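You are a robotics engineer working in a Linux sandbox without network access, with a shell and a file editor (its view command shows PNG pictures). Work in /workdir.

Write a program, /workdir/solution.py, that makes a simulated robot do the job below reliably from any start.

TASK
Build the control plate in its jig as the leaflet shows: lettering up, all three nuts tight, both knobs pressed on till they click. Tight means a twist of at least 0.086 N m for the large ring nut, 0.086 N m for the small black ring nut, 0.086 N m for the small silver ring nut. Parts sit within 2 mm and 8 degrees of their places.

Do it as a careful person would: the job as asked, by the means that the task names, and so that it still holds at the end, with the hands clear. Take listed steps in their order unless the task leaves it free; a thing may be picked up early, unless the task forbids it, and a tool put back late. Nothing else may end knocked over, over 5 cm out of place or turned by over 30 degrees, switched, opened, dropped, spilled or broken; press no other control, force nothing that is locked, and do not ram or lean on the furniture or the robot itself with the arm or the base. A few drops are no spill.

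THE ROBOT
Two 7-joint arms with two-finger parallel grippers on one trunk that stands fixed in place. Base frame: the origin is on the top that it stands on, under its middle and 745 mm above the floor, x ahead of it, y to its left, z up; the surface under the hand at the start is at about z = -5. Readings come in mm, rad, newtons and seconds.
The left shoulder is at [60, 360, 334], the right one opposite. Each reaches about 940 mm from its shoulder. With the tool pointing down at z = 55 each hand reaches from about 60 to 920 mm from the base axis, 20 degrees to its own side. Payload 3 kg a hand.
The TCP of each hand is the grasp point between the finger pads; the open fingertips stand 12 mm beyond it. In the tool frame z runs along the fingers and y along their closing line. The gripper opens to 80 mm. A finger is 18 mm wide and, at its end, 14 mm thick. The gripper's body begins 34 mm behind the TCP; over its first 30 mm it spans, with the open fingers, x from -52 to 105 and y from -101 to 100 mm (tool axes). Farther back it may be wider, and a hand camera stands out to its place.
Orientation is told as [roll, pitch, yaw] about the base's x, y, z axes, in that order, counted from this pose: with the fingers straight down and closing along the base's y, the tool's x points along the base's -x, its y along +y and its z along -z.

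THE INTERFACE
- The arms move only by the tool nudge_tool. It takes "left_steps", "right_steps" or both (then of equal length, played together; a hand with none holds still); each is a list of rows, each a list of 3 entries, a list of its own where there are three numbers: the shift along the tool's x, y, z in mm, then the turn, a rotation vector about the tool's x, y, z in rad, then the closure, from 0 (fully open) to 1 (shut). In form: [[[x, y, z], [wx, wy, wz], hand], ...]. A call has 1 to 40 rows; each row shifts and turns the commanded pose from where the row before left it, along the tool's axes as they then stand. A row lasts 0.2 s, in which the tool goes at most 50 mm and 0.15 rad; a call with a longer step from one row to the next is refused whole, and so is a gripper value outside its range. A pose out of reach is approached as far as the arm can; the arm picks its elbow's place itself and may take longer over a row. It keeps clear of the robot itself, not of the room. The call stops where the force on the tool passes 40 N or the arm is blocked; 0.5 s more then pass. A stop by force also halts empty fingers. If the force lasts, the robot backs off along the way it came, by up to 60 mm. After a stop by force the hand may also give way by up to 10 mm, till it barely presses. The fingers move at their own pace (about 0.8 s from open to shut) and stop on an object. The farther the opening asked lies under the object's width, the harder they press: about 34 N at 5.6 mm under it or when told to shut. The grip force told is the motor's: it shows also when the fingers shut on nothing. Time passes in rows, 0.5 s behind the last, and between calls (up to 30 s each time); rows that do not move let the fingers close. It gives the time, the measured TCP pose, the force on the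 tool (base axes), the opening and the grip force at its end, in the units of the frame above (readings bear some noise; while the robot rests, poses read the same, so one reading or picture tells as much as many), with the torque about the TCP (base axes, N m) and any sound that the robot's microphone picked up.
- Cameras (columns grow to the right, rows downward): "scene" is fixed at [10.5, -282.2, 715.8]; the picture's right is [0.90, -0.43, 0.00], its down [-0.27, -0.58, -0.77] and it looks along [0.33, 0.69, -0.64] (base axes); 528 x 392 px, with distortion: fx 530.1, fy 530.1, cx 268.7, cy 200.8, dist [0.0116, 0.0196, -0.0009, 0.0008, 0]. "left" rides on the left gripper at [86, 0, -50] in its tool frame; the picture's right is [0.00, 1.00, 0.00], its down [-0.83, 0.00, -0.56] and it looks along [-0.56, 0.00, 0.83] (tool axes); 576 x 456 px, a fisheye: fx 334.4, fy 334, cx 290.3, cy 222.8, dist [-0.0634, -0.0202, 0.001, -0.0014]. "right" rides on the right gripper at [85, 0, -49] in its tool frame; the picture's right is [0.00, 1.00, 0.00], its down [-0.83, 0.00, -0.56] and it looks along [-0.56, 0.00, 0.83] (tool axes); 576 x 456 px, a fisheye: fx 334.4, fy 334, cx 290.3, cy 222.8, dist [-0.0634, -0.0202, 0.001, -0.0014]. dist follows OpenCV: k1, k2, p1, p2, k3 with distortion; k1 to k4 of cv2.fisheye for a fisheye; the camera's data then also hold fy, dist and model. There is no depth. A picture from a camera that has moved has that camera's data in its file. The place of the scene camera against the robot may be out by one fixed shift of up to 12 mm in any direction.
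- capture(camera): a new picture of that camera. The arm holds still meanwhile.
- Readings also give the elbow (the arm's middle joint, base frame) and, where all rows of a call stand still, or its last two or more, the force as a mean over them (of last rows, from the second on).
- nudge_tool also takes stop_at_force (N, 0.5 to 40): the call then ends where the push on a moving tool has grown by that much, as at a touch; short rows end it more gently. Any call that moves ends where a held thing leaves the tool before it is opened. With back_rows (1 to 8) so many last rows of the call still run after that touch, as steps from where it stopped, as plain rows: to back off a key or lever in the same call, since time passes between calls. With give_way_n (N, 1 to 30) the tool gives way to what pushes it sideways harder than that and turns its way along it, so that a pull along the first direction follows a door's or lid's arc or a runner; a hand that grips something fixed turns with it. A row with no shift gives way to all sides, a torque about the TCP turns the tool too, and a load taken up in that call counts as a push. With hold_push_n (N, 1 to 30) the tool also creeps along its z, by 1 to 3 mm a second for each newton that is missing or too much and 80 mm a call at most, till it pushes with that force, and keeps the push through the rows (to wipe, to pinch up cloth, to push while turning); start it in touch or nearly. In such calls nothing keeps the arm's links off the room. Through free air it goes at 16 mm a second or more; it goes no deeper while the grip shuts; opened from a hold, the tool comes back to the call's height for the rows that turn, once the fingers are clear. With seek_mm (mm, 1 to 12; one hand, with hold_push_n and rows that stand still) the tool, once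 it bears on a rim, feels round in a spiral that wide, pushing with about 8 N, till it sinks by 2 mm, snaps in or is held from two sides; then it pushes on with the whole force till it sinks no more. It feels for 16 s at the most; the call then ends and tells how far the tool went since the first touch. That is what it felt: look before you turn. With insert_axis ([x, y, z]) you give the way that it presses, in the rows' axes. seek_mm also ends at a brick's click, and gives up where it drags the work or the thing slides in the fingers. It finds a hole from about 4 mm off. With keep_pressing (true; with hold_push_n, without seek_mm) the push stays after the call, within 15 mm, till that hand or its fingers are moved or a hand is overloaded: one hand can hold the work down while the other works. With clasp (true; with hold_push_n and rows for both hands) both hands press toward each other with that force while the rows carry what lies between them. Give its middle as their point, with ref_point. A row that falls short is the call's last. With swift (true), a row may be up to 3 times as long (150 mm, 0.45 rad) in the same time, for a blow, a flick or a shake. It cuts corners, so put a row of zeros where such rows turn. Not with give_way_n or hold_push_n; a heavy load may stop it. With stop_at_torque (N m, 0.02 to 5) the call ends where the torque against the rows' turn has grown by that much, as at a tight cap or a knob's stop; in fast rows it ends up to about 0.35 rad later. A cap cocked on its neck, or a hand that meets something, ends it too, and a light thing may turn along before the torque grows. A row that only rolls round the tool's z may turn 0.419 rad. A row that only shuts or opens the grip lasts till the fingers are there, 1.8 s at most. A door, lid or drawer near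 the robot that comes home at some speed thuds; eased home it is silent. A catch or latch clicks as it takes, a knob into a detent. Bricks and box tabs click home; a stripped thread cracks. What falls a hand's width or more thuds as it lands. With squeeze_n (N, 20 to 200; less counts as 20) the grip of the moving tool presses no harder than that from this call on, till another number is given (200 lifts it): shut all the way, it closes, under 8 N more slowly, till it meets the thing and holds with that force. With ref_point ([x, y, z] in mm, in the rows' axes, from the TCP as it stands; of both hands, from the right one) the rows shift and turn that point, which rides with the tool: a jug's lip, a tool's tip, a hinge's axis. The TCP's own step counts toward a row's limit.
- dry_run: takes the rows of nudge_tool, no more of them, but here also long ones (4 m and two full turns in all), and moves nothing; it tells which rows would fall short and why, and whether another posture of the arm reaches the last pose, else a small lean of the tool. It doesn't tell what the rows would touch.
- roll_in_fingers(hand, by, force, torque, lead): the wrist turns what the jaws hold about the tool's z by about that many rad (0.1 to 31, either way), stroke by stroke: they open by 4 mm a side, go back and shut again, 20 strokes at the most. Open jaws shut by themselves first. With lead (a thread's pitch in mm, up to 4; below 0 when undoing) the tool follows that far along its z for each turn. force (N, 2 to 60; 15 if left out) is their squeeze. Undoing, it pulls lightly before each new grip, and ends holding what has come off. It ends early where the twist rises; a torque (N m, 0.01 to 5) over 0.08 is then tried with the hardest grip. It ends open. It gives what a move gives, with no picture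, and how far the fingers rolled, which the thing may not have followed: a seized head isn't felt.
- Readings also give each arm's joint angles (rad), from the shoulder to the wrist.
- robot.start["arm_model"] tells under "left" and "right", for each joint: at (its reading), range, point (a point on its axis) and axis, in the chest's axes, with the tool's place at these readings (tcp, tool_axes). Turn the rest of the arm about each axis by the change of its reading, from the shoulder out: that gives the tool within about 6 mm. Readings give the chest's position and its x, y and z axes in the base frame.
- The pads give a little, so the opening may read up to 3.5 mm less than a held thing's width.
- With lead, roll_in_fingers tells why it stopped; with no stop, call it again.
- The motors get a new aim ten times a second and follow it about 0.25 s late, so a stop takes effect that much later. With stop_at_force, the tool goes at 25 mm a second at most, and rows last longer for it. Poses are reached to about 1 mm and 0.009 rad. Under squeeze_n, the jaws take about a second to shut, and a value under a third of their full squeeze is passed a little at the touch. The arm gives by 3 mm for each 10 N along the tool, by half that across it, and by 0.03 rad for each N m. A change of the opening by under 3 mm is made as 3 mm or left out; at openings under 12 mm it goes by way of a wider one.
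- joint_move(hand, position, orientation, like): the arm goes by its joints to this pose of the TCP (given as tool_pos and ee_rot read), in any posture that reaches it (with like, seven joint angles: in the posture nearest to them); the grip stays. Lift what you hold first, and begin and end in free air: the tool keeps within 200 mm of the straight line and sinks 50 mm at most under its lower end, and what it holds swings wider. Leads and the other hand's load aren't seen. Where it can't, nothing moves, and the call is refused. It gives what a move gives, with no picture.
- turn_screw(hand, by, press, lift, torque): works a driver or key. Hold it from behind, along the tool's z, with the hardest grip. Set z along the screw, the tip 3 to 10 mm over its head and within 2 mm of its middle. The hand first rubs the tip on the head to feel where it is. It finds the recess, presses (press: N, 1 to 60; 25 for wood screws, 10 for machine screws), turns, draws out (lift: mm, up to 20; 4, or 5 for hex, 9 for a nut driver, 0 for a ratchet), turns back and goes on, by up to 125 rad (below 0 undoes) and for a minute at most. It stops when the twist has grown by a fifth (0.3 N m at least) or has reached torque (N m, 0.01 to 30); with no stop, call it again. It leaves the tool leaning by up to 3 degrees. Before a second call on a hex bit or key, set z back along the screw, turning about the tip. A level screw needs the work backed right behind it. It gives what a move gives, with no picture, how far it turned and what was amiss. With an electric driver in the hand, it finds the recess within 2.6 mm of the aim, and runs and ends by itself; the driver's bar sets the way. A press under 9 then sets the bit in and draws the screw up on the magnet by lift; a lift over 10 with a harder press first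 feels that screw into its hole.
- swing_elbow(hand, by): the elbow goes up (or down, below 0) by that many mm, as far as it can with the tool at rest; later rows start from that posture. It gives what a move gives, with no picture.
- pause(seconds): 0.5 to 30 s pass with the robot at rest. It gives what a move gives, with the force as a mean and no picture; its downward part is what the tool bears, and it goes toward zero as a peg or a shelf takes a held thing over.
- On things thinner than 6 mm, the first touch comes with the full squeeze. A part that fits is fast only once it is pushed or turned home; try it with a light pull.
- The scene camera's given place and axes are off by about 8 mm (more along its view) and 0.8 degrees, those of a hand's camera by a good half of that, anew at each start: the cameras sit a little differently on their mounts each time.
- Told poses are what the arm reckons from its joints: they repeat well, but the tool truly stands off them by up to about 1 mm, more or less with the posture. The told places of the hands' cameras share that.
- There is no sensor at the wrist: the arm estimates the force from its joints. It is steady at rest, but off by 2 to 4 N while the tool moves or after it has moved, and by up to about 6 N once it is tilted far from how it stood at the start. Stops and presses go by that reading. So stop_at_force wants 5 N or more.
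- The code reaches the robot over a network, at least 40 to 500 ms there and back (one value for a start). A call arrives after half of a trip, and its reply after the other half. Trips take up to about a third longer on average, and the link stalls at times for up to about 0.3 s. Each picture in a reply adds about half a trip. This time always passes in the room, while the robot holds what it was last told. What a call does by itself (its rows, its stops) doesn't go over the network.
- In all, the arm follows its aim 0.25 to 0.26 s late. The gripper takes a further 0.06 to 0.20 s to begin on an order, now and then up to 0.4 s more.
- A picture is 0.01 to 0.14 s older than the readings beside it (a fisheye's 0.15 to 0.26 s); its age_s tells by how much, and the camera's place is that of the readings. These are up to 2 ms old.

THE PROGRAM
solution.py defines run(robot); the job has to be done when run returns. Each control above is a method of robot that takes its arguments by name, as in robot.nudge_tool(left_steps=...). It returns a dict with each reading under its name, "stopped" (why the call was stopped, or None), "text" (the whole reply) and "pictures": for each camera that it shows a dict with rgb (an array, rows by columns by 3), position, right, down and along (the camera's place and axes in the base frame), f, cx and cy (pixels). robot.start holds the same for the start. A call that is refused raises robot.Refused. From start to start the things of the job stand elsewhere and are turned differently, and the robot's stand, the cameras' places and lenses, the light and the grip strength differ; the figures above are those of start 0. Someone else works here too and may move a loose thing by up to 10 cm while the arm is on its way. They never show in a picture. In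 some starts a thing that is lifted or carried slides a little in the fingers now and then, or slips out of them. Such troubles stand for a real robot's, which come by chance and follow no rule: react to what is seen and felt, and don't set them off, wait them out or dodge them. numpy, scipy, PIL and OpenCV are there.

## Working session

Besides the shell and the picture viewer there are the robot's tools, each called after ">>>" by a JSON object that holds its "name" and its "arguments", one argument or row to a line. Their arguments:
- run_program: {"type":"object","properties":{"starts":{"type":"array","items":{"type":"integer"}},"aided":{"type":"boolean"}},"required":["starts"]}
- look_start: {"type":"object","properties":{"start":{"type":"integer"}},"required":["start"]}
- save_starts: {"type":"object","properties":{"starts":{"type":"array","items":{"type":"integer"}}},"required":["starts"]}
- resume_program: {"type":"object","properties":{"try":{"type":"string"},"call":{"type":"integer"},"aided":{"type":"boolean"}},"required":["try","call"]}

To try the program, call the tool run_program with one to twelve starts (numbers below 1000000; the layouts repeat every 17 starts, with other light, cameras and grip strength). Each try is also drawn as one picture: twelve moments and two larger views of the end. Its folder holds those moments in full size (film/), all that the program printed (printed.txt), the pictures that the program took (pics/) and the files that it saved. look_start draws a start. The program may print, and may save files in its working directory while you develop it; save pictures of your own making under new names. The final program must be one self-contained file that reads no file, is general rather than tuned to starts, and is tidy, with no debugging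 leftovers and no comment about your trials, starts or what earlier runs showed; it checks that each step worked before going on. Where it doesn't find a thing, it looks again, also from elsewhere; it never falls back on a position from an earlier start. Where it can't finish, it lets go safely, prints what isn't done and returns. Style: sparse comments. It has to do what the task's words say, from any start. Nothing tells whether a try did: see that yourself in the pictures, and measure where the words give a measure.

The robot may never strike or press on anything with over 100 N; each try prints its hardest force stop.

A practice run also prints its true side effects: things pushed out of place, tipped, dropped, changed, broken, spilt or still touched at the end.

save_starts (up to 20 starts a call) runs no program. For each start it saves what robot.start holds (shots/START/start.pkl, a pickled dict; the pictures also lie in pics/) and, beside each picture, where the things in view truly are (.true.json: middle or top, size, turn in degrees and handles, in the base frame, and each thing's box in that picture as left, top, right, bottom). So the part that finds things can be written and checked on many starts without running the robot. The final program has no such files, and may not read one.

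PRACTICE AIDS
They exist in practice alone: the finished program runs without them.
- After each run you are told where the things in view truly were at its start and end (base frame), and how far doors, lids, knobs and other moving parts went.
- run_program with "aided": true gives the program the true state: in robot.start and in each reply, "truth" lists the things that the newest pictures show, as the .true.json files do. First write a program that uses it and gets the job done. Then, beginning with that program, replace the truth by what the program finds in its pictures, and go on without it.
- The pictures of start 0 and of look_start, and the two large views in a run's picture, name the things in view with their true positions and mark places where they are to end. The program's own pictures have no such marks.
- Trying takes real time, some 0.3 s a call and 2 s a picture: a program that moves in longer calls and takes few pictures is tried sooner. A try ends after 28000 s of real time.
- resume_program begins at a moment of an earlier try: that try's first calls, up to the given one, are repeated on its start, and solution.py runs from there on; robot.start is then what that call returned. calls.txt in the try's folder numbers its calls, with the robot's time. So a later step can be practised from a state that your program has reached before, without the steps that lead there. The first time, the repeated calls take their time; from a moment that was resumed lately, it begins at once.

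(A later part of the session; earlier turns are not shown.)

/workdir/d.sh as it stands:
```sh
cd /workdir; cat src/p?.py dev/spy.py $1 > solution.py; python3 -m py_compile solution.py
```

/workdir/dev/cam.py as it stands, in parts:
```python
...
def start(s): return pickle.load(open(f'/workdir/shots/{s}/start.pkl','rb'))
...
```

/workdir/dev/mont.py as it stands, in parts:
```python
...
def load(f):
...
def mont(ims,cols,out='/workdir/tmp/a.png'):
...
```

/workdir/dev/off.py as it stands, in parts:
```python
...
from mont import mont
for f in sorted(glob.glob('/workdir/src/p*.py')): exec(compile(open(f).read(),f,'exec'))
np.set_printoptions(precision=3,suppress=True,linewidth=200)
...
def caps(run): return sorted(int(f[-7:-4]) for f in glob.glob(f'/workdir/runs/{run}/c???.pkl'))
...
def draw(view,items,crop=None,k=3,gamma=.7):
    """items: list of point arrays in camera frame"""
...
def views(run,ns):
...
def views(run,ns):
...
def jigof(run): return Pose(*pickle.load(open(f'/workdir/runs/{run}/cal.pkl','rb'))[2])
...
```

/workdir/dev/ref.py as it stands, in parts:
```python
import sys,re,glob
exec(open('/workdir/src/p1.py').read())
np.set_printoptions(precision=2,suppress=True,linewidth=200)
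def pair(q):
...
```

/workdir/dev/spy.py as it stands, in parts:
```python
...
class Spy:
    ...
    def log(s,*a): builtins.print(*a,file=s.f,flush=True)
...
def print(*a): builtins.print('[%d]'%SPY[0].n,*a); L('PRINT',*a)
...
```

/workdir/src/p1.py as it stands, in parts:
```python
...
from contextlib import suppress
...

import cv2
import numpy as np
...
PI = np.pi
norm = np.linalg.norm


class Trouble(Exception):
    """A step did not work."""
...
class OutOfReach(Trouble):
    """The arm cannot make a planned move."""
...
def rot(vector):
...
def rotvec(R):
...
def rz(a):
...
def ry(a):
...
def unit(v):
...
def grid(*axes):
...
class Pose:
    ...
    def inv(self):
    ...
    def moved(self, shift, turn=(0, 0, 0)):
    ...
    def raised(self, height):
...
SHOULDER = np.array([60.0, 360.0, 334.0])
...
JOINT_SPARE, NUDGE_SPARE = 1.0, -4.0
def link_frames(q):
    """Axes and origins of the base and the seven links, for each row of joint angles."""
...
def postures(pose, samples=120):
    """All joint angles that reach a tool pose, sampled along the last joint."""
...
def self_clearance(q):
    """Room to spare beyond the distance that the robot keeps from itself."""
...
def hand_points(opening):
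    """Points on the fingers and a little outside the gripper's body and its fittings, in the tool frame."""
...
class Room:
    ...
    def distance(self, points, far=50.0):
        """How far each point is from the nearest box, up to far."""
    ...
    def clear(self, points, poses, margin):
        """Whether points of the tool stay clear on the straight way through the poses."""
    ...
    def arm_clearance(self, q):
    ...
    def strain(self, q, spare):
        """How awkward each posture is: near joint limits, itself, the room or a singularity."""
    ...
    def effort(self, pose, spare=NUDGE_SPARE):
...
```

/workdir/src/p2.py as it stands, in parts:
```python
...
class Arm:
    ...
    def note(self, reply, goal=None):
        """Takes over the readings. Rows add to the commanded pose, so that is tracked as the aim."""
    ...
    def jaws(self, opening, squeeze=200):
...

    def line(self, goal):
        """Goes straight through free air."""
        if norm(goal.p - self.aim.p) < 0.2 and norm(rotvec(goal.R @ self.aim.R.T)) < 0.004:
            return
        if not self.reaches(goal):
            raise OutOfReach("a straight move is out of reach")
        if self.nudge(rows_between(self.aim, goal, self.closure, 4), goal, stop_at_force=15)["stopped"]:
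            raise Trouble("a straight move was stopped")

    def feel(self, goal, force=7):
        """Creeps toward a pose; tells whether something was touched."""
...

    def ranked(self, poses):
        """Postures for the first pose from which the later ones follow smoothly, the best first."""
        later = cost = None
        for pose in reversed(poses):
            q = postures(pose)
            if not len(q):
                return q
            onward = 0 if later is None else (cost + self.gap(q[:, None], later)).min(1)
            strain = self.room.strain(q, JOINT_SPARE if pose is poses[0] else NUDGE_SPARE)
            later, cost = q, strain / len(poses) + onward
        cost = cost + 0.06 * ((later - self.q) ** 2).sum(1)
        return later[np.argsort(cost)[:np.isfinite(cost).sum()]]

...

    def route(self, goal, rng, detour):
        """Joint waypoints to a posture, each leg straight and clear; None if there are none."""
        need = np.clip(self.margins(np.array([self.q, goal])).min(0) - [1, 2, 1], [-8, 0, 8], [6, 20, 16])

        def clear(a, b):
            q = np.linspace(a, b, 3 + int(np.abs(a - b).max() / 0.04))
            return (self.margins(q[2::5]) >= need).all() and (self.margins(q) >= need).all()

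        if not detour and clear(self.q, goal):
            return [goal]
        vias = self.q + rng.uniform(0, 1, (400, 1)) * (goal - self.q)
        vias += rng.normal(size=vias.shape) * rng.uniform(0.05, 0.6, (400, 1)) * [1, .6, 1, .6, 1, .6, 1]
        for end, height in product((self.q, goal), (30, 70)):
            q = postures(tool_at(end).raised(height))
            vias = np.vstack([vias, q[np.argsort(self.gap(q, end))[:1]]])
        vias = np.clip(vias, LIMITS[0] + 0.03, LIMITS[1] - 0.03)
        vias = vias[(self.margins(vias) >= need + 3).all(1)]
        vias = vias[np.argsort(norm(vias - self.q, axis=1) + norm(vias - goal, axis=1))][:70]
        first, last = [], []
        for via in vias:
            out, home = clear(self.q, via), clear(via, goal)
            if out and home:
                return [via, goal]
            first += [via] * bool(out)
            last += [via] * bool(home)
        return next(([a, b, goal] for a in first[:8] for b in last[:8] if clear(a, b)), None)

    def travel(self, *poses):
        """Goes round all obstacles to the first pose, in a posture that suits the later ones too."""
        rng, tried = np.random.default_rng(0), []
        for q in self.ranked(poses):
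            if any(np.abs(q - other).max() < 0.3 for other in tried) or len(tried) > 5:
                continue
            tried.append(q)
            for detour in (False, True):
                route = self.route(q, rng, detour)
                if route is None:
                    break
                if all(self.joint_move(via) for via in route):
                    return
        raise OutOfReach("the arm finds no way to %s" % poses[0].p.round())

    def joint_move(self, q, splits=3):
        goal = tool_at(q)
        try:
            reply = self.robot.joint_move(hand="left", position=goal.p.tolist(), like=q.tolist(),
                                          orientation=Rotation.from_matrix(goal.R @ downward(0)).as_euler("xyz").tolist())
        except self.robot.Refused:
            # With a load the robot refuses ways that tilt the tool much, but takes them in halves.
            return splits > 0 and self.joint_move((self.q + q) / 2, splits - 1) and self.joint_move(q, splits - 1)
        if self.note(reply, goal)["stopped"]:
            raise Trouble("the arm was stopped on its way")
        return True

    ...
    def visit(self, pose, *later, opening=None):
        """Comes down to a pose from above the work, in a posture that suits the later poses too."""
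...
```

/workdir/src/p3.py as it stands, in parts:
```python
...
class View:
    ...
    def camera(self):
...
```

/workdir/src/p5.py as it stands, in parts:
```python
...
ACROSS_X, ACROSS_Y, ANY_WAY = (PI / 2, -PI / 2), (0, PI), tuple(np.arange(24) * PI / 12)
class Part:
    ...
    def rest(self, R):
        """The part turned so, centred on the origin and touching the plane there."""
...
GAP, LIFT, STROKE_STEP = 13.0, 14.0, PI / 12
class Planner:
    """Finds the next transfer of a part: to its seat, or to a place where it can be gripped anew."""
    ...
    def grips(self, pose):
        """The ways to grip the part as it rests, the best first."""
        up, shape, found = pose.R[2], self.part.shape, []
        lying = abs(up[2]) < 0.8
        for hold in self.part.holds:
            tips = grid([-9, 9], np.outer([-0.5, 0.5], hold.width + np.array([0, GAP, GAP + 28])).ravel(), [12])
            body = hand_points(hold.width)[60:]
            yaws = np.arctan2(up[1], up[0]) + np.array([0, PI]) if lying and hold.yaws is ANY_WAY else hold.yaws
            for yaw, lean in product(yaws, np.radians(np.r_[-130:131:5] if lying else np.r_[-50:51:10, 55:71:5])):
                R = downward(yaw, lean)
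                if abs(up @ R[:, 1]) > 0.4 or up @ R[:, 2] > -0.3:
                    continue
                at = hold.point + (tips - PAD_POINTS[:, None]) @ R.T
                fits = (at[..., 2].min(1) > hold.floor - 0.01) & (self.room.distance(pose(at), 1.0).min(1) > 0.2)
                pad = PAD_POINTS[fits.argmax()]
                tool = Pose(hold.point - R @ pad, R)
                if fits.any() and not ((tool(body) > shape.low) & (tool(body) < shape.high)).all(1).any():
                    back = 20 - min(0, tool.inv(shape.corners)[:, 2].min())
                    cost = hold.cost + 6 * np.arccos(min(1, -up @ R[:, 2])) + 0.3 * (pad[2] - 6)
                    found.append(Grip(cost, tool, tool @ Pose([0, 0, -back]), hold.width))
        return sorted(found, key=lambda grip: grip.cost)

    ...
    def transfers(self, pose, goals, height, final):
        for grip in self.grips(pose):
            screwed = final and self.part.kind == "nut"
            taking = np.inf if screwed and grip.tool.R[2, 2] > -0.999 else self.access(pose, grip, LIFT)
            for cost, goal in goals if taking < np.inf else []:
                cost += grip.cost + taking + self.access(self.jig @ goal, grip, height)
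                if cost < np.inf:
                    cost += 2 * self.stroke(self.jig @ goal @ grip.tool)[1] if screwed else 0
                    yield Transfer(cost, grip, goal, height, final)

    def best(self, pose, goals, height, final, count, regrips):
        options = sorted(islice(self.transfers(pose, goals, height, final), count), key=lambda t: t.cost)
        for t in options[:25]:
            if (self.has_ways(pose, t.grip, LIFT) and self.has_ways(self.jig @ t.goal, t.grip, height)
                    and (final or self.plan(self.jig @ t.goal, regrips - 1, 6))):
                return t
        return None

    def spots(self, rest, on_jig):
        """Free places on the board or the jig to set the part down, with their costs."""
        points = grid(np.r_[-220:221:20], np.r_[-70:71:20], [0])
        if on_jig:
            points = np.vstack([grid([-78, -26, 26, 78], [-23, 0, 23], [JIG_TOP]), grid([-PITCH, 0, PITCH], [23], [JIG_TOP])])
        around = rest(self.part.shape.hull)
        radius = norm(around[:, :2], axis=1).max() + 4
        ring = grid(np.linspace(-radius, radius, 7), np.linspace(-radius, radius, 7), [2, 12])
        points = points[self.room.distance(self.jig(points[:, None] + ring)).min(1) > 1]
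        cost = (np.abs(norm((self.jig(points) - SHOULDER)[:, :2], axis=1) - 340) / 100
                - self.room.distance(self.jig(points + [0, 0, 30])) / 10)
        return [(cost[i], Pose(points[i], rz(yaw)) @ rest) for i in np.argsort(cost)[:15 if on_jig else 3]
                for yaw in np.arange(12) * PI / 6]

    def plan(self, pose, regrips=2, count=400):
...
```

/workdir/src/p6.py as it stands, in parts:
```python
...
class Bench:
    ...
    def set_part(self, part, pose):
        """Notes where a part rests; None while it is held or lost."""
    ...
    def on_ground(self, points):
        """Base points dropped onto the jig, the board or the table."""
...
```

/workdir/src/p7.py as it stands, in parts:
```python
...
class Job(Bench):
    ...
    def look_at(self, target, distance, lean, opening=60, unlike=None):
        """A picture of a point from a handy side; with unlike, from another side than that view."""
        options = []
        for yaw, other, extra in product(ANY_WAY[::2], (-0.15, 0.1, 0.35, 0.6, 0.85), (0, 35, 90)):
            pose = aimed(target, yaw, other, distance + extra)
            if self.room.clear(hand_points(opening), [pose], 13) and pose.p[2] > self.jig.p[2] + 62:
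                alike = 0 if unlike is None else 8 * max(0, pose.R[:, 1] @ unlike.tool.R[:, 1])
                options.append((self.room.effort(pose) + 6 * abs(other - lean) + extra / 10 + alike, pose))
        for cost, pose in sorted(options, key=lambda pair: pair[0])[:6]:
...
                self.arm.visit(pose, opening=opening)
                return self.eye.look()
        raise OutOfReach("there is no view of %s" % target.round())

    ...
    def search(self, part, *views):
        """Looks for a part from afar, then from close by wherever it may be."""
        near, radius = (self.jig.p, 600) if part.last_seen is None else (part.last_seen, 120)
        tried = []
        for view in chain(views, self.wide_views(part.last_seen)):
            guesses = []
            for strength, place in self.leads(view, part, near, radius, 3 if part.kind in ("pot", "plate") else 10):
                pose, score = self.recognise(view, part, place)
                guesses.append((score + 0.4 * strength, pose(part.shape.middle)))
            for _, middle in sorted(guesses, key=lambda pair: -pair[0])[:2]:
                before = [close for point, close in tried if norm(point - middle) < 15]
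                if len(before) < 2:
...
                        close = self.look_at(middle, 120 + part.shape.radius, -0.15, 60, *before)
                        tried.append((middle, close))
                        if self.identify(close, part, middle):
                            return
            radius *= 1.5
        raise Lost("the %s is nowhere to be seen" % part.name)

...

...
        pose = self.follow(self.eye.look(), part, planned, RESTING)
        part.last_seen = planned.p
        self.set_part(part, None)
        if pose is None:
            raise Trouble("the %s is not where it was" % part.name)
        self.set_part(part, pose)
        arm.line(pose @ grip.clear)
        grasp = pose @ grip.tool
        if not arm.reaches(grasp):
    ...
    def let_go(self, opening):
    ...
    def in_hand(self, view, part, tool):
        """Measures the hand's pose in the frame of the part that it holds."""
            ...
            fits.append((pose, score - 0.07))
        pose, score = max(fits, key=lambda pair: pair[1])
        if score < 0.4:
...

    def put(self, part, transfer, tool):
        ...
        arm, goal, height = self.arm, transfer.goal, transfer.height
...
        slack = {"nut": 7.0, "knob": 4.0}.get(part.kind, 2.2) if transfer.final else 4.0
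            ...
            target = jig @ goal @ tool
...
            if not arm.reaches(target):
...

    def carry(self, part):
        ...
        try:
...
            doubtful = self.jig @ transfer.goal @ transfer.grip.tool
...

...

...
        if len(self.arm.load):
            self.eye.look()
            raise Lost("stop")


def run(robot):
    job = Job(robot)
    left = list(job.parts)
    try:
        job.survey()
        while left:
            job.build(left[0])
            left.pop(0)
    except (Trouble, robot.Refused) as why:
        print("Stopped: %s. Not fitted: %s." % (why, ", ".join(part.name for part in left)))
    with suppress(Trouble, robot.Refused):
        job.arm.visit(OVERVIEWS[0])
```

```bash
cd /workdir && cat > lg.sh <<'E'
sed -E "s/'like': \[[^]]*\],? ?//; s/'orientation': \[[^]]*\]//; s/'position': //; s/nudge_tool/N/; s/joint_move/J/; s/'stop_at_force'/sf/; s/stopped in row ([0-9]+) \(left hand\): the force on the tool changed by as much as was asked.*/TOUCH \1/; s/, /,/g" /workdir/runs/$1/log.txt | grep -v "capture"
E
sh lg.sh 022_start12 | cut -c1-330
```

```text
2 N {'r': (15,[52.2,-391.7,-173.3],[0.0,0.0,0.0],0)} ->t 4.8 p [446.2,502.1,352.4] [0.0,0.0,0.0] F [-0.1,0.0,0.7] T -0.08 w 80.1 0.1 q [-0.36,-0.43,0.01,2.46,0.0,1.11,-0.36]
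3 J {[400.0,330.0,340.0],} ->t 6.6 p [400.0,330.3,339.5] [0.002,0.595,-0.001] F [0.1,2.1,1.5] T 0.22 w 80.1 0.1 q [-0.2,-0.25,0.25,2.28,0.07,1.7,0.01]
5 N {sf: 15,'l': (1,[0.1,-0.1,-0.2],[0.001,0.002,-0.0],0.0)} ->t 7.7 p [400.0,330.4,339.9] [-0.002,0.595,-0.002] F [0.2,1.3,2.2] T 0.24 w 80.1 0.1 q [-0.2,-0.25,0.25,2.28,0.07,1.7,0.01]
7 N {'squeeze_n': 200,'l': (2,[0,0,0],[0,0,0],0.5)} ->t 14.0 p [400.0,330.3,339.9] [0.005,0.602,0.002] F [0.5,0.6,2.7] T 0.27 w 40.0 0.1 q [-0.2,-0.24,0.25,2.28,0.07,1.7,0.01]
8 J {[332.133,463.916,104.432],} ->t 16.0 p [332.1,463.7,104.3] [0.002,0.602,1.049] F [1.2,1.6,0.5] T -0.07 w 40.0 0.0 q [-0.47,0.04,-0.04,2.71,0.36,0.96,0.24]
10 N {sf: 15,'l': (1,[-1.7,0.0,2.3],[0.0,-0.001,0.001],0.5)} ->t 17.1 p [332.7,464.0,101.8] [0.002,0.599,1.047] F [1.8,2.2,-0.8] T -0.04 w 40.0 0.1 q [-0.47,0.05,-0.04,2.71,0.36,0.95,0.24]
12 N {'squeeze_n': 200,'l': (2,[0,0,0],[0,0,0],0.82)} ->t 19.1 p [332.5,463.9,101.8] [0.002,0.599,1.047] F [1.9,2.0,-0.7] T -0.05 w 14.1 0.0 q [-0.47,0.04,-0.04,2.71,0.36,0.95,0.24]
13 J {[339.249,379.132,103.805],} ->t 20.9 p [339.5,378.7,104.0] [0.002,0.353,-0.529] F [-0.1,2.7,-1.4] T 0.21 w 14.1 0.0 q [-0.01,-0.11,0.0,2.89,-0.28,0.69,-0.29]
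15 N {sf: 15,'l': (1,[0.1,0.1,0.1],[0.002,-0.001,-0.002],0.82)} ->t 22.0 p [339.4,379.0,103.9] [0.0,0.353,-0.522] F [-0.1,2.5,-1.5] T 0.18 w 14.1 0.0 q [-0.01,-0.11,0.0,2.89,-0.28,0.69,-0.29]
17 N {sf: 15,'l': (1,[-0.8,0.0,2.4],[-0.0,-0.001,0.001],0.82)} ->t 23.1 p [339.2,379.1,101.4] [0.0,0.353,-0.522] F [0.0,2.0,-0.1] T 0.29 w 14.1 0.0 q [-0.01,-0.1,0.0,2.89,-0.28,0.68,-0.28]
   ## cal [0.98 0.97 0.95 0.99 0.97] [ 4.1  1.2 -6.6] [-0.004 -0.002 -0.003]
19 N {'squeeze_n': 200,'l': (2,[0,0,0],[0,0,0],0.25)} ->t 37.9 p [339.3,379.1,101.4] [-0.002,0.344,-0.524] F [0.2,2.6,-0.7] T 0.07 w 60.5 0.1 q [-0.01,-0.11,0.0,2.9,-0.28,0.67,-0.29]
20 J {[381.107,337.777,112.223],} ->t 42.5 p [381.1,338.1,111.8] [0.0,-0.145,-3.142] F [-0.3,0.9,0.3] T 0.19 w 60.5 0.1 q [0.44,-0.12,-0.4,2.88,-0.08,0.52,-3.02]
22 N {sf: 15,'l': (1,[-0.0,0.1,-0.2],[-0.0,-0.002,-0.0],0.25)} ->t 43.6 p [381.2,338.1,111.8] [-0.001,-0.145,-3.14] F [-0.2,0.9,0.2] T 0.18 w 60.5 0.0 q [0.44,-0.12,-0.4,2.88,-0.08,0.52,-3.02]
24 N {sf: 15,'l': (1,[-0.1,0.1,-0.2],[-0.0,-0.002,0.001],0.25)} ->t 44.8 p [380.9,337.4,113.0] [0.002,-0.157,-3.14] F [0.6,1.5,-1.9] T 0.02 w 60.5 0.0 q [0.45,-0.12,-0.4,2.87,-0.07,0.54,-3.03]
   ## seen blue pot c25 0.72 [393.6 338.7   6.7] yaw 88.2 tilt 0.0 TRUE [397.0,338.0,29.0] y88.0 t0 [7.0,52.0]
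26 J {[412.533,308.733,123.417],} ->t 54.0 p [412.5,308.5,123.3] [0.269,-0.075,-2.602] F [-2.2,0.1,-1.1] T 0.02 w 60.5 0.1 q [0.8,-0.14,-0.68,2.89,0.61,0.3,-3.04]
27 J {[311.66,279.799,112.226],} ->t 57.0 p [311.0,279.8,111.7] [0.0,-0.152,-1.047] F [0.8,-0.6,-0.4] T 0.07 w 60.5 0.0 q [1.95,-0.43,-1.46,2.81,2.16,-0.42,-2.81]
29 N {sf: 15,'l': (1,[-0.2,0.2,-0.2],[0.0,0.001,0.0],0.25)} ->t 58.1 p [311.9,279.6,112.3] [0.0,-0.154,-1.049] F [0.3,0.3,-1.0] T -0.17 w 60.5 0.0 q [1.95,-0.44,-1.46,2.8,2.16,-0.43,-2.81]
   ## seen green pot c30 0.79 [306.5 290.2   7.3] yaw 2.3 tilt 0.0 TRUE [307.0,287.0,29.0] y3.0 t0 [7.0,52.0]
   ## PLAN toggle switch cost 2.2 w 13.0 [ 1. -0. 28.] (253 652 35 y89 l-10) (300 459 45 y89 l-10) True [-52.   0.  10.]
31 N {'squeeze_n': 200,'l': (2,[0,0,0],[0,0,0],0.68)} ->t 64.2 p [311.8,279.7,112.2] [0.002,-0.154,-1.049] F [0.3,0.2,-0.8] T -0.2 w 26.4 0.1 q [1.95,-0.44,-1.46,2.81,2.16,-0.43,-2.81]
32 J {[252.604,644.725,100.435],} ->t 68.5 p [252.5,644.9,100.2] [0.004,-0.176,1.56] F [1.6,-0.6,-1.0] T -0.01 w 26.4 0.1 q [0.9,0.87,-1.44,2.83,1.51,0.7,-0.32]
34 N {sf: 15,'l': (6,[3.8,-0.1,21.1],[0.002,0.001,0.001],0.68)} ->t 70.6 p [252.9,644.6,79.2] [-0.002,-0.173,1.557] F [-0.5,-0.5,-0.1] T 0.16 w 26.4 0.0 q [0.82,0.87,-1.33,2.81,1.61,0.68,-0.38]
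   ## seen toggle switch c35 0.79 [253.4 653.2   7.1] yaw -90.5 tilt 0.0 TRUE [253.0,654.0,33.0] y-91.0 t0 [7.0,60.0]
37 N {sf: 15,'l': (1,[0.3,-0.6,0.1],[-0.002,-0.0,-0.004],0.68)} ->t 72.2 p [253.0,644.5,79.2] [0.0,-0.173,1.557] F [-0.4,0.5,0.2] T 0.19 w 26.4 0.1 q [0.82,0.87,-1.33,2.81,1.61,0.68,-0.38]
39 N {sf: 7,'l': (38,[0.0,-0.1,44.7],[-0.0,-0.001,-0.002],0.68)} ->t 80.7 p [253.5,652.6,34.3] [0.0,-0.173,1.557] F [-1.2,-0.2,0.8] T 0.1 w 26.4 0.0 q [0.65,0.96,-1.13,2.72,1.79,0.68,-0.49]
40 N {'squeeze_n': 25,'l': (2,[0,0,0],[0,0,0],1.0)} ->t 82.4 p [253.5,652.5,34.2] [-0.002,-0.173,1.557] F [-1.2,-0.2,0.8] T 0.1 w 12.3 20.6 q [0.65,0.96,-1.13,2.72,1.79,0.68,-0.49]
42 N {sf: 15,'l': (4,[-2.4,-0.0,-13.8],[0.0,0.0,0.0],1.0)} ->t 84.2 p [253.6,652.4,47.7] [-0.002,-0.173,1.557] F [0.1,0.0,-1.9] T -0.09 w 12.3 21.2 q [0.69,0.92,-1.19,2.74,1.73,0.68,-0.46]
44 N {sf: 15,'l': (17,[-11.5,-0.1,-65.8],[0.0,0.0,0.0],1.0)} ->t 88.5 p [253.3,652.8,114.7] [0.0,-0.173,1.557] F [-0.3,0.7,-1.7] T -0.02 w 12.3 20.7 q [0.92,0.87,-1.5,2.83,1.44,0.73,-0.3]
46 N {sf: 15,'l': (1,[0.1,-0.1,-0.1],[0.0,-0.0,-0.0],1.0)} ->t 89.6 p [253.4,652.8,115.5] [0.0,-0.173,1.557] F [-0.6,1.0,-1.9] T -0.09 w 12.3 20.6 q [0.92,0.87,-1.51,2.83,1.44,0.73,-0.3]
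47 J {[374.808,657.336,120.04],} ->t 91.8 p [374.8,657.8,120.2] [-0.327,-0.37,1.782] F [-2.7,-0.1,-1.5] T -0.1 w 12.5 0.0 q [0.78,0.6,-1.2,2.6,1.96,0.23,-0.44] heard: thud
48 J {[299.372,638.54,123.209],} ->t 92.6 p [375.0,657.4,120.1] [-0.335,-0.375,1.785] F [-2.5,-0.6,-1.5] T 0.0 w 0.0 10.4 q [0.79,0.61,-1.2,2.6,1.99,0.24,-0.46] stopped (left hand): the held thing left the tool; the commanded pose is now the measured one
   ## PRINT Trying again: the arm was stopped on its way.
   ## PRINT Stopped: stop. Not fitted: toggle switch,blue pot,green pot,plate,large nut,black nut,silver nut,black knob,cream knob.
50 J {[553.914,571.33,302.574],} ->t 97.2 p [554.3,570.8,302.3] [-0.236,-0.398,0.857] F [0.1,0.6,-2.6] T -0.12 w 0.0 10.4 q [1.34,0.68,-1.8,2.39,1.17,0.74,-0.39]
51 J {[400.0,330.0,340.0],} ->t 99.4 p [400.0,329.4,340.1] [0.004,0.599,0.003] F [0.9,1.0,-0.2] T 0.23 w 0.0 10.2 q [2.14,0.44,-2.18,2.27,0.25,1.75,-0.23]
53 N {sf: 15,'l': (1,[-0.0,0.2,0.0],[0.001,0.0,0.001],1.0)} ->t 100.5 p [400.0,329.5,339.9] [0.002,0.602,0.003] F [1.1,1.0,-0.2] T 0.18 w 0.0 10.6 q [2.14,0.44,-2.18,2.27,0.25,1.75,-0.22]
55 N {sf: 15,'l': (1,[0.0,0.2,-0.0],[0.0,-0.001,0.001],1.0)} ->t 101.7 p [399.9,330.4,339.9] [0.002,0.602,0.003] F [1.0,0.1,-0.3] T 0.17 w 0.0 10.4 q [2.14,0.44,-2.18,2.27,0.25,1.75,-0.23]
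   ## PRINT real 92 s
```

```bash
cd /workdir && python3 - <<'E'
import sys; sys.path.insert(0,'dev')
from off import *
r='022_start12'; print(caps(r)); J=jigof(r)
ims=[]
for v in views(r,[56,49,35]):
    L=[np.linspace([x,-300,z],[x,300,z],60) for x,z in [(-325,-14),(-325,86),(-340,86)]]
    ims.append(draw(v,[v.camera.inv(J(l)) for l in L],(0,0,576,456),1.5))
ims.append(cv2.resize(cv2.imread(sorted(glob.glob('runs/022_start12/film/*'))[-1]),(864,640)))
mont(ims,2)
E
```

```text
[1, 6, 11, 18, 25, 30, 35, 49, 56]
```

View /workdir/tmp/a.png

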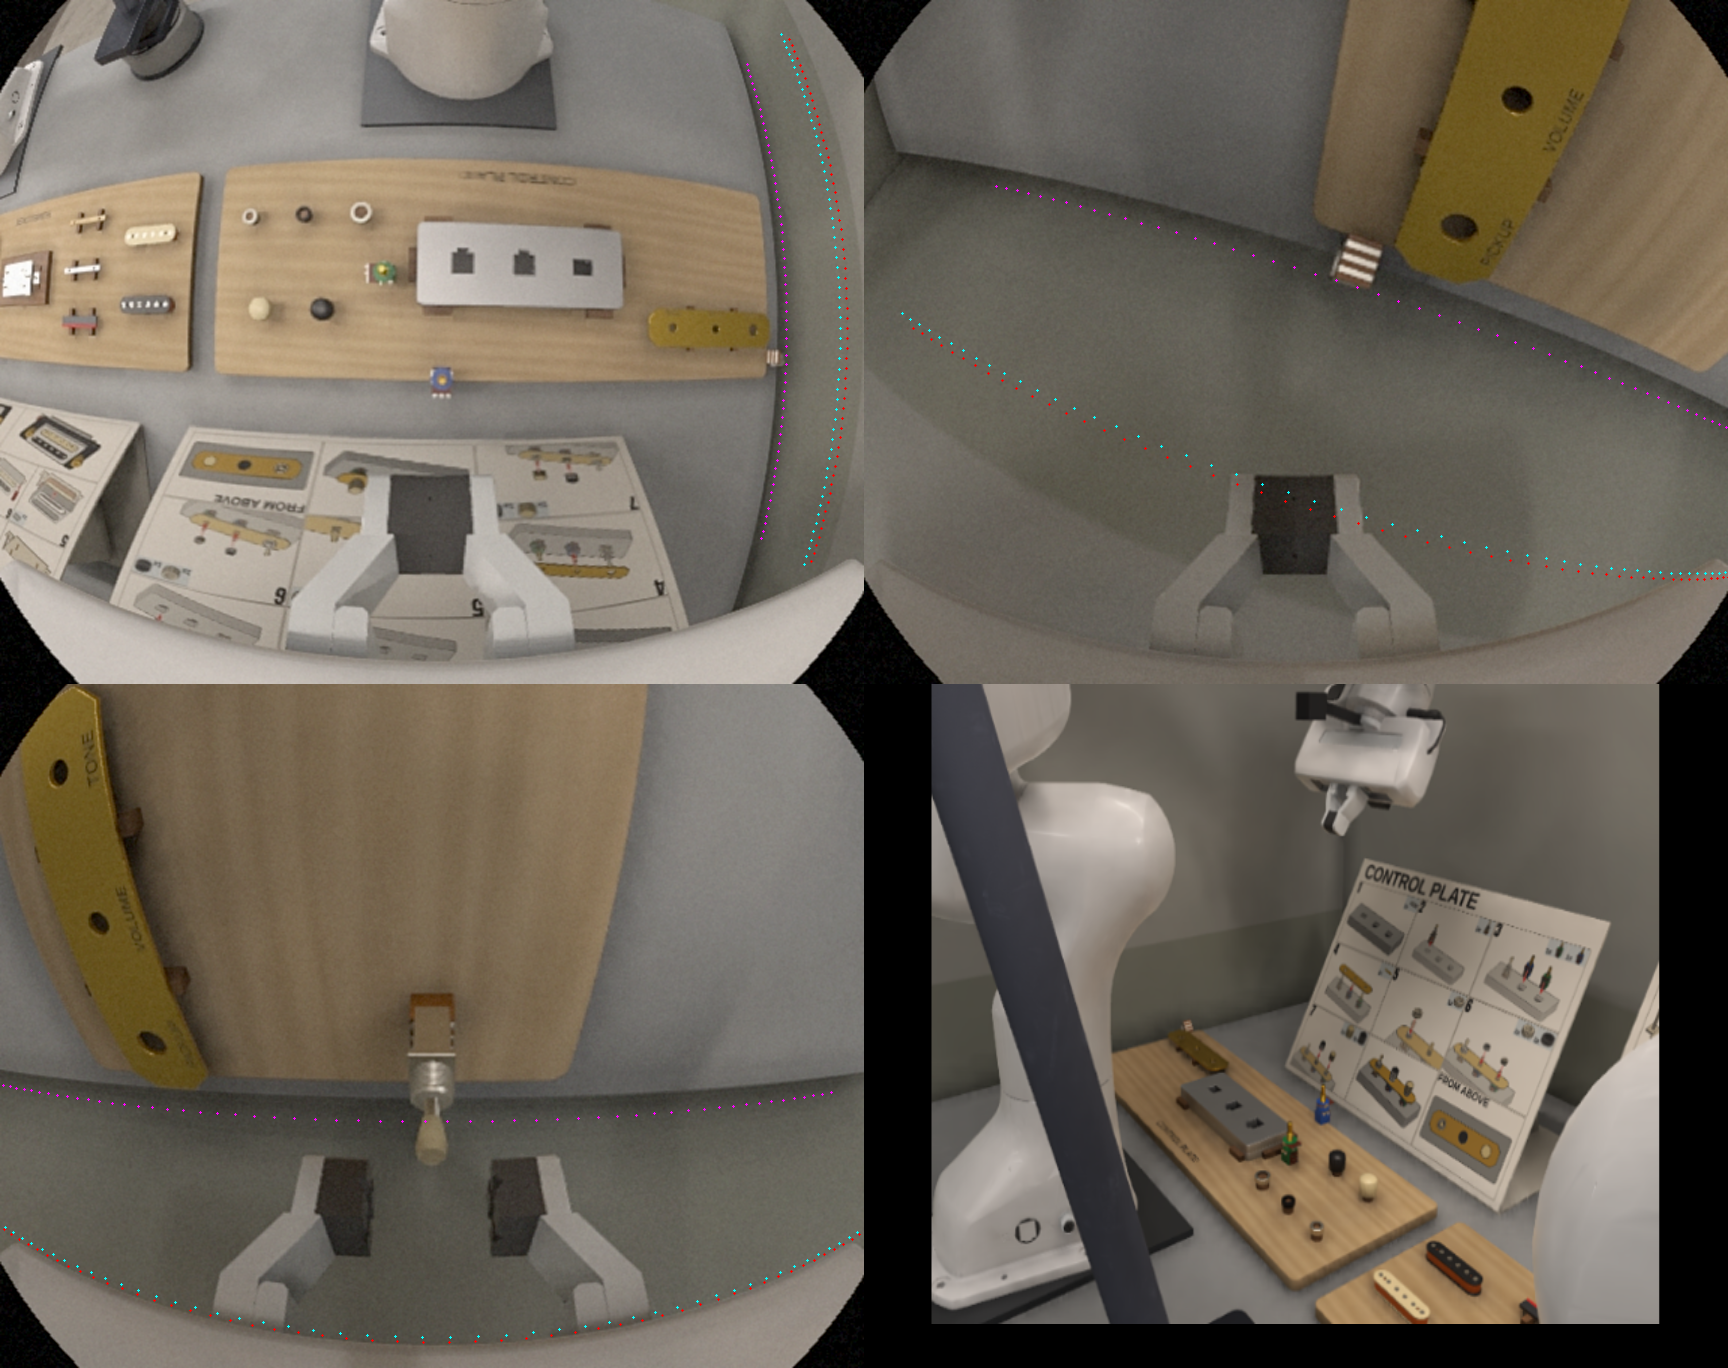

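```bash
cd /workdir && python3 - <<'E'
s=open('src/p1.py').read()
s+='''
    def low_ways(self, start, end, points):
        """Ways between two poses in short legs that stay just above the work, each with a cost for its detour."""
        swing = rotvec(end.R @ start.R.T)
        outward = unit(((start.p + end.p) / 2 - SHOULDER) * [1, 1, 0])
        turns = [swing] + [swing - 2 * PI * unit(swing)] * bool(abs(swing[2]) > 1.2 and abs(unit(swing)[2]) > 0.99)
        for bow, (early, late), turn in product((0, 40, -40, 90), ((0, 1), (0.45, 1), (0.3, 0.7)), turns):
            t = np.linspace(0, 1, 101)
            p = start.p + np.outer(t, end.p - start.p) * [1, 1, 0] + np.outer(np.sin(PI * t), bow * outward)
            share = np.clip((t - early) / (late - early), 0, 1)
            run = np.r_[0, np.cumsum(np.hypot(norm(np.diff(p, axis=0), axis=1) / 50, np.diff(share) * norm(turn) / 0.5))]
            stops = np.searchsorted(run, np.linspace(0, run[-1], 2 + int(run[-1])))
            poses = [Pose(p[i], rot(turn * share[i]) @ start.R) for i in stops]
            rises = [next((rise for rise in range(0, 120, 7) if self.clear(points, [a.raised(rise), b.raised(rise)], 9)), None)
                     for a, b in zip(poses, poses[1:])]
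            if None not in rises:
                rises = np.maximum.accumulate(rises + [end.p[2] - start.p[2]])
                yield abs(bow) / 60 + early + 0.3 * norm(turn), [pose.raised(rise) for pose, rise in zip(poses, rises)]
'''
open('src/p1.py','w').write(s)

s=open('src/p2.py').read()
a=s.index('    def ranked('); b=s.index('    def route(')
s=s[:a]+'''    def ranked(self, poses, stay=0.06, spare=JOINT_SPARE):
        """Postures for the first pose from which the later ones follow smoothly, the best first, and their costs."""
        later = cost = None
        for i, pose in reversed(list(enumerate(poses))):
            q = postures(pose)
            if not len(q):
                return q, np.array([np.inf])
            onward = 0 if later is None else (cost + self.gap(q[:, None], later)).min(1)
            later, cost = q, self.room.strain(q, NUDGE_SPARE if i else spare) / min(len(poses), 5) + onward
        cost = cost + stay * ((later - self.q) ** 2).sum(1)
        return later[np.argsort(cost)[:np.isfinite(cost).sum()]], np.sort(cost)

    @staticmethod
    def gap(a, b):
        return ((a - b) ** 2 * [1, 4, 1, 4, 4, 4, 4]).sum(-1)

    def margins(self, q, low=False):
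        """For each posture, the room to spare at the robot itself, round the arm and round the hand."""
        R, P = link_frames(q)
        points = self.points @ R[:, 7].transpose(0, 2, 1) + P[:, 7:]
        hand = np.minimum(self.room.distance(points, 25.0), np.inf if low else points[..., 2] - self.room.ceiling)
        return np.stack([self_clearance(q), self.room.arm_clearance(q), hand.min(1)], 1)

'''+s[b:]
s=s.replace("for q in self.ranked(poses):","for q in self.ranked(poses)[0]:")
s=s.replace('''    def line(self, goal):
        """Goes straight through free air."""
        if norm(goal.p - self.aim.p) < 0.2 and norm(rotvec(goal.R @ self.aim.R.T)) < 0.004:
''','''    def line(self, goal, tolerance=1.5):
        """Goes straight through free air."""
        if max(norm(goal.p - self.aim.p), 80 * norm(rotvec(goal.R @ self.aim.R.T))) < tolerance:
''')
s=s.replace('''        if self.note(reply, goal)["stopped"]:
            raise Trouble("the arm was stopped on its way")''','''        if self.note(reply, goal)["stopped"] or (len(self.load) and reply["left_finger_force"] < 3):
            raise Trouble("the arm was stopped or lost its load")''')
s+='''
    def low_way(self, start, later, points, stay):
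        """The low way from a pose to the later ones that suits the arm best; empty if there is none."""
        options = ((cost + self.ranked(way + later, stay, NUDGE_SPARE)[1][0], way)
                   for cost, way in self.room.low_ways(start, later[0], points))
        return min(islice((o for o in options if o[0] < np.inf), 6), key=first, default=(0, []))[1]

    def bring(self, pose, *later):
        """Carries the load low and slowly, steering the elbow; goes over the top where that cannot be done."""
        way = self.low_way(self.aim, [pose, *later], self.points, 3)
        with suppress(OutOfReach):
            for i, stop in enumerate(way):
                planned, options = self.ranked(way[i:] + [pose, *later], 3, NUDGE_SPARE)[0][0], postures(stop)
                natural = options[norm(options - self.q, axis=1).argmin()]
                steer = 0.2 < np.abs(planned - natural).max() < 1.2 and (
                    self.margins(np.linspace(self.q, planned, 12), True) >= [JOINT_SPARE, 8, 7]).all()
                if not (steer and self.joint_move(planned, 0)):
                    if self.room.arm_clearance(natural[None])[0] < 8:
                        raise OutOfReach("the elbow has no room")
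                    self.line(stop)
            if way:
                return self.line(pose)
        return self.visit(pose, *later)
'''
s=s.replace("        first, last = [], []\n","        heads, tails = [], []\n").replace("first += [via]","heads += [via]").replace("last += [via]","tails += [via]").replace("for a in first[:8] for b in last[:8]","for a in heads[:8] for b in tails[:8]")
open('src/p2.py','w').write(s)

s=open('src/p1.py').read()
s=s.replace("norm = np.linalg.norm\n","norm = np.linalg.norm\nfirst, second = itemgetter(0), itemgetter(1)\n").replace("from itertools import chain, islice, product\n","from itertools import chain, islice, product\nfrom operator import itemgetter\n")
open('src/p1.py','w').write(s)
import glob
for f in glob.glob('src/p*.py'):
    s=open(f).read()
    s=s.replace("key=lambda pair: -pair[0]","key=first, reverse=True").replace("key=lambda pair: pair[0]","key=first").replace("key=lambda pair: pair[1]","key=second").replace("key=lambda grip: grip.cost","key=first").replace("key=lambda t: t.cost","key=first")
    open(f,'w').write(s)

s=open('src/p5.py').read()
s=s.replace('''                if cost < np.inf:
''','''                if cost < np.inf:
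                    cost += 0.4 * norm(rotvec(self.jig.R @ goal.R @ pose.R.T))
''')
s=s.replace("points = grid(np.r_[-220:221:20], np.r_[-70:71:20], [0])","points = grid(np.r_[-200:261:10], np.r_[-70:71:10], [0])")
s=s.replace('''        return [(cost[i], Pose(points[i], rz(yaw)) @ rest) for i in np.argsort(cost)[:15 if on_jig else 3]
                for yaw in np.arange(12) * PI / 6]
''','''        chosen = []
        for i in np.argsort(cost):
            if on_jig or (len(chosen) < 4 and all(norm(points[i] - points[k]) > 35 for k in chosen)):
                chosen.append(i)
        return [(cost[i], Pose(points[i], rz(yaw)) @ rest) for i in chosen for yaw in ANY_WAY[::2]]
''')
s=s.replace('''        cost = (np.abs(norm((self.jig(points)''','''        if not len(points):
            return []
        cost = (np.abs(norm((self.jig(points)''')
open('src/p5.py','w').write(s)

s=open('src/p7.py').read()
s=s.replace('''    def pick(self, part, grip):
        """Takes a part; returns False if it turns out to rest elsewhere."""
        arm, planned = self.arm, part.pose
        arm.visit(planned @ grip.clear, planned @ grip.tool, opening=grip.width + GAP)
''','''    def arrival(self, part, transfer, tool):
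        """The hand's poses at the end of a transfer."""
        last = self.jig @ transfer.goal @ tool
        stroke = Planner(self.room, self.jig, part).stroke(last)[0] if transfer.final and part.kind == "nut" else 0
        return [last.raised(transfer.height)] + [last @ Pose(R=rz(a)) for a in np.arange(0, stroke + 0.01, 3 * STROKE_STEP)]

    def pick(self, part, transfer):
        """Takes a part; returns the hand's pose in its frame."""
        arm, planned, grip = self.arm, part.pose, transfer.grip
        self.set_part(part, None)
        arrival = self.arrival(part, transfer, grip.tool)
        loaded = np.vstack([hand_points(grip.width), grip.tool.inv(part.shape.hull)])
        way = arm.low_way(planned.raised(LIFT) @ grip.tool, arrival, loaded, 0)
        self.set_part(part, planned)
        arm.visit(planned @ grip.clear, planned @ grip.tool, *(way and way + arrival), opening=grip.width + GAP)
''')
s=s.replace("tool = self.pick(part, transfer.grip)","tool = self.pick(part, transfer)")
s=s.replace("arm.visit(self.jig @ goal.raised(height) @ tool, self.jig @ goal @ tool)","arm.bring(*self.arrival(part, transfer, tool))")
s=s.replace("arm.line(target.raised(height - 2))","arm.line(target.raised(height - 2), 0.3)")
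a=s.index('    def recover(')
b=s.index('def run(')
s=s[:a]+'''    def recover(self, part):
        """Frees the hand after a mishap; what it still holds is set down by touch on a free place."""
        arm = self.arm
        if not len(arm.load):
            return
        arm.jaws(0, 25)
        if arm.opening > 2:
            places = [self.jig @ part.home] if part.kind == "plate" else [
                self.jig @ goal for _, goal in Planner(self.room, self.jig, part).spots(part.rest(ry(PI / 2)), False)[::12]]
            held = arm.aim(arm.load)
            foot = np.r_[(held.min(0) + held.max(0))[:2] / 2, min(held[:, 2].min(), arm.aim.p[2] - 12)]
            place = min(places, key=lambda pose: self.room.effort(arm.aim.moved(pose.p - foot)) + norm(pose.p - foot) / 50)
            arm.line(arm.aim.raised(15))
            arm.bring(Pose(arm.aim.p + place.p - foot, arm.aim.R))
            arm.feel(arm.aim.raised(-40))
        part.last_seen = self.on_ground(arm.pose.p)
        self.let_go(arm.opening + GAP)
        arm.line(arm.aim @ Pose([0, 0, -25]))


'''+s[b:]
open('src/p7.py','w').write(s)
E
sh d.sh
```

```text
(no output)
```

>>> {"name": "run_program", "arguments": {
  "starts": [12,5],
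  "aided": true
}}

```text
start 12: the program ran to its end; ended at 560 s after 219 calls; force stops 0; side effects: none; picture: runs/023_start12/film.png
truly, at the start (base frame, mm): toggle switch middle [253.0, 654.0, 33.0], turned -91.0 degrees; blue volume pot middle [397.0, 338.0, 29.0], turned 88.0 degrees; green tone pot middle [307.0, 287.0, 29.0], turned 3.0 degrees; brass control plate middle [352.0, 606.0, 15.0], turned -91.0 degrees; large ring nut middle [252.0, 269.0, 17.0], turned -91.0 degrees; small black ring nut middle [251.0, 217.0, 17.0], turned -91.0 degrees; black dome knob middle [337.0, 237.0, 23.0], turned -91.0 degrees; small silver ring nut middle [251.0, 165.0, 17.0], turned -91.0 degrees; cream dome knob middle [336.0, 181.0, 23.0], turned -91.0 degrees; double-coil pickup leaflet middle [544.0, -186.0, 126.0], turned -91.0 degrees; bar magnet middle [344.0, -53.0, 16.0], turned -91.0 degrees; black bobbin middle [329.0, 47.0, 13.0], turned -91.0 degrees; control plate leaflet middle [548.0, 299.0, 126.0], turned -91.0 degrees; steel keeper bar middle [287.0, -52.0, 16.0], turned -91.0 degrees; cream bobbin middle [259.0, 48.0, 13.0], turned -91.0 degrees; alloy jig middle [299.0, 408.0, 17.0], turned -91.0 degrees
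truly, at the end (base frame, mm): toggle switch middle [300.0, 460.0, 43.0], turned -93.0 degrees; blue volume pot middle [296.0, 409.0, 39.0], turned -91.0 degrees; green tone pot middle [295.0, 357.0, 39.0], turned -91.0 degrees; brass control plate middle [300.0, 409.0, 43.0], turned -91.0 degrees; large ring nut middle [300.0, 460.0, 47.0], turned -99.0 degrees; small black ring nut middle [251.0, 217.0, 17.0], turned -91.0 degrees; black dome knob middle [337.0, 237.0, 23.0], turned -91.0 degrees; small silver ring nut middle [251.0, 165.0, 17.0], turned -91.0 degrees; cream dome knob middle [336.0, 181.0, 23.0], turned -91.0 degrees; control plate leaflet middle [548.0, 299.0, 126.0], turned -91.0 degrees; alloy jig middle [299.0, 408.0, 17.0], turned -91.0 degrees; control plate work board middle [299.0, 408.0, 7.0], turned -91.0 degrees; double-coil pickup leaflet middle [544.0, -186.0, 126.0], turned -91.0 degrees; black bobbin middle [329.0, 47.0, 13.0], turned -91.0 degrees
[202] Trying again: the black nut is not where it was.
[213] Stopped: the hand cannot get at the black nut. Not fitted: black nut, silver nut, black knob, cream knob.
[218] real 578 s

start 5: the program ran to its end; ended at 922 s after 391 calls; force stops 0; side effects: cp toggle is still touched; picture: runs/023_start5/film.png
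truly, at the start (base frame, mm): toggle switch middle [163.0, 619.0, 35.0], turned -83.0 degrees; blue volume pot middle [324.0, 271.0, 31.0], turned 63.0 degrees; green tone pot middle [364.0, 561.0, 3.0], turned 166.0 degrees; brass control plate middle [268.0, 585.0, 17.0], turned -83.0 degrees; large ring nut middle [214.0, 237.0, 19.0], turned -83.0 degrees; small black ring nut middle [220.0, 185.0, 19.0], turned -83.0 degrees; black dome knob middle [302.0, 217.0, 25.0], turned -83.0 degrees; small silver ring nut middle [226.0, 134.0, 19.0], turned -83.0 degrees; cream dome knob middle [309.0, 162.0, 25.0], turned -83.0 degrees; control plate leaflet middle [515.0, 411.0, 127.0], turned -89.0 degrees; double-coil pickup leaflet middle [564.0, -174.0, 127.0], turned -83.0 degrees; bar magnet middle [348.0, -69.0, 17.0], turned -83.0 degrees; black bobbin middle [320.0, 28.0, 14.0], turned -83.0 degrees; alloy jig middle [242.0, 381.0, 18.0], turned -83.0 degrees; steel keeper bar middle [292.0, -76.0, 17.0], turned -83.0 degrees; control plate work board middle [242.0, 381.0, 9.0], turned -83.0 degrees
truly, at the end (base frame, mm): toggle switch middle [237.0, 434.0, 69.0], turned -82.0 degrees; blue volume pot middle [239.0, 381.0, 41.0], turned -83.0 degrees; green tone pot middle [246.0, 330.0, 41.0], turned -83.0 degrees; brass control plate middle [244.0, 383.0, 64.0], turned -83.0 degrees; large ring nut middle [237.0, 434.0, 73.0], turned -4.0 degrees; small black ring nut middle [220.0, 185.0, 19.0], turned -83.0 degrees; black dome knob middle [302.0, 217.0, 25.0], turned -83.0 degrees; small silver ring nut middle [226.0, 134.0, 19.0], turned -83.0 degrees; cream dome knob middle [309.0, 162.0, 25.0], turned -83.0 degrees; alloy jig middle [242.0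, 381.0, 18.0], turned -83.0 degrees; control plate work board middle [242.0, 381.0, 9.0], turned -83.0 degrees; control plate leaflet middle [515.0, 411.0, 127.0], turned -89.0 degrees; double-coil pickup leaflet middle [564.0, -174.0, 127.0], turned -83.0 degrees; black bobbin middle [320.0, 28.0, 14.0], turned -83.0 degrees; cream bobbin middle [250.0, 20.0, 14.0], turned -83.0 degrees; mounting ring middle [287.0, -351.0, 18.0], turned -83.0 degrees
[67] Trying again: a straight move is out of reach.
[110] Trying again: the arm was stopped or lost its load.
[115] Trying again: the green pot is not where it was.
[140] Trying again: the grip on the green pot is not as planned.
[165] Trying again: the grip on the green pot is not as planned.
[385] Trying again: the large nut does not get tight.
[388] Stopped: a straight move was stopped. Not fitted: large nut, black nut, silver nut, black knob, cream knob.
[391] real 962 s
```

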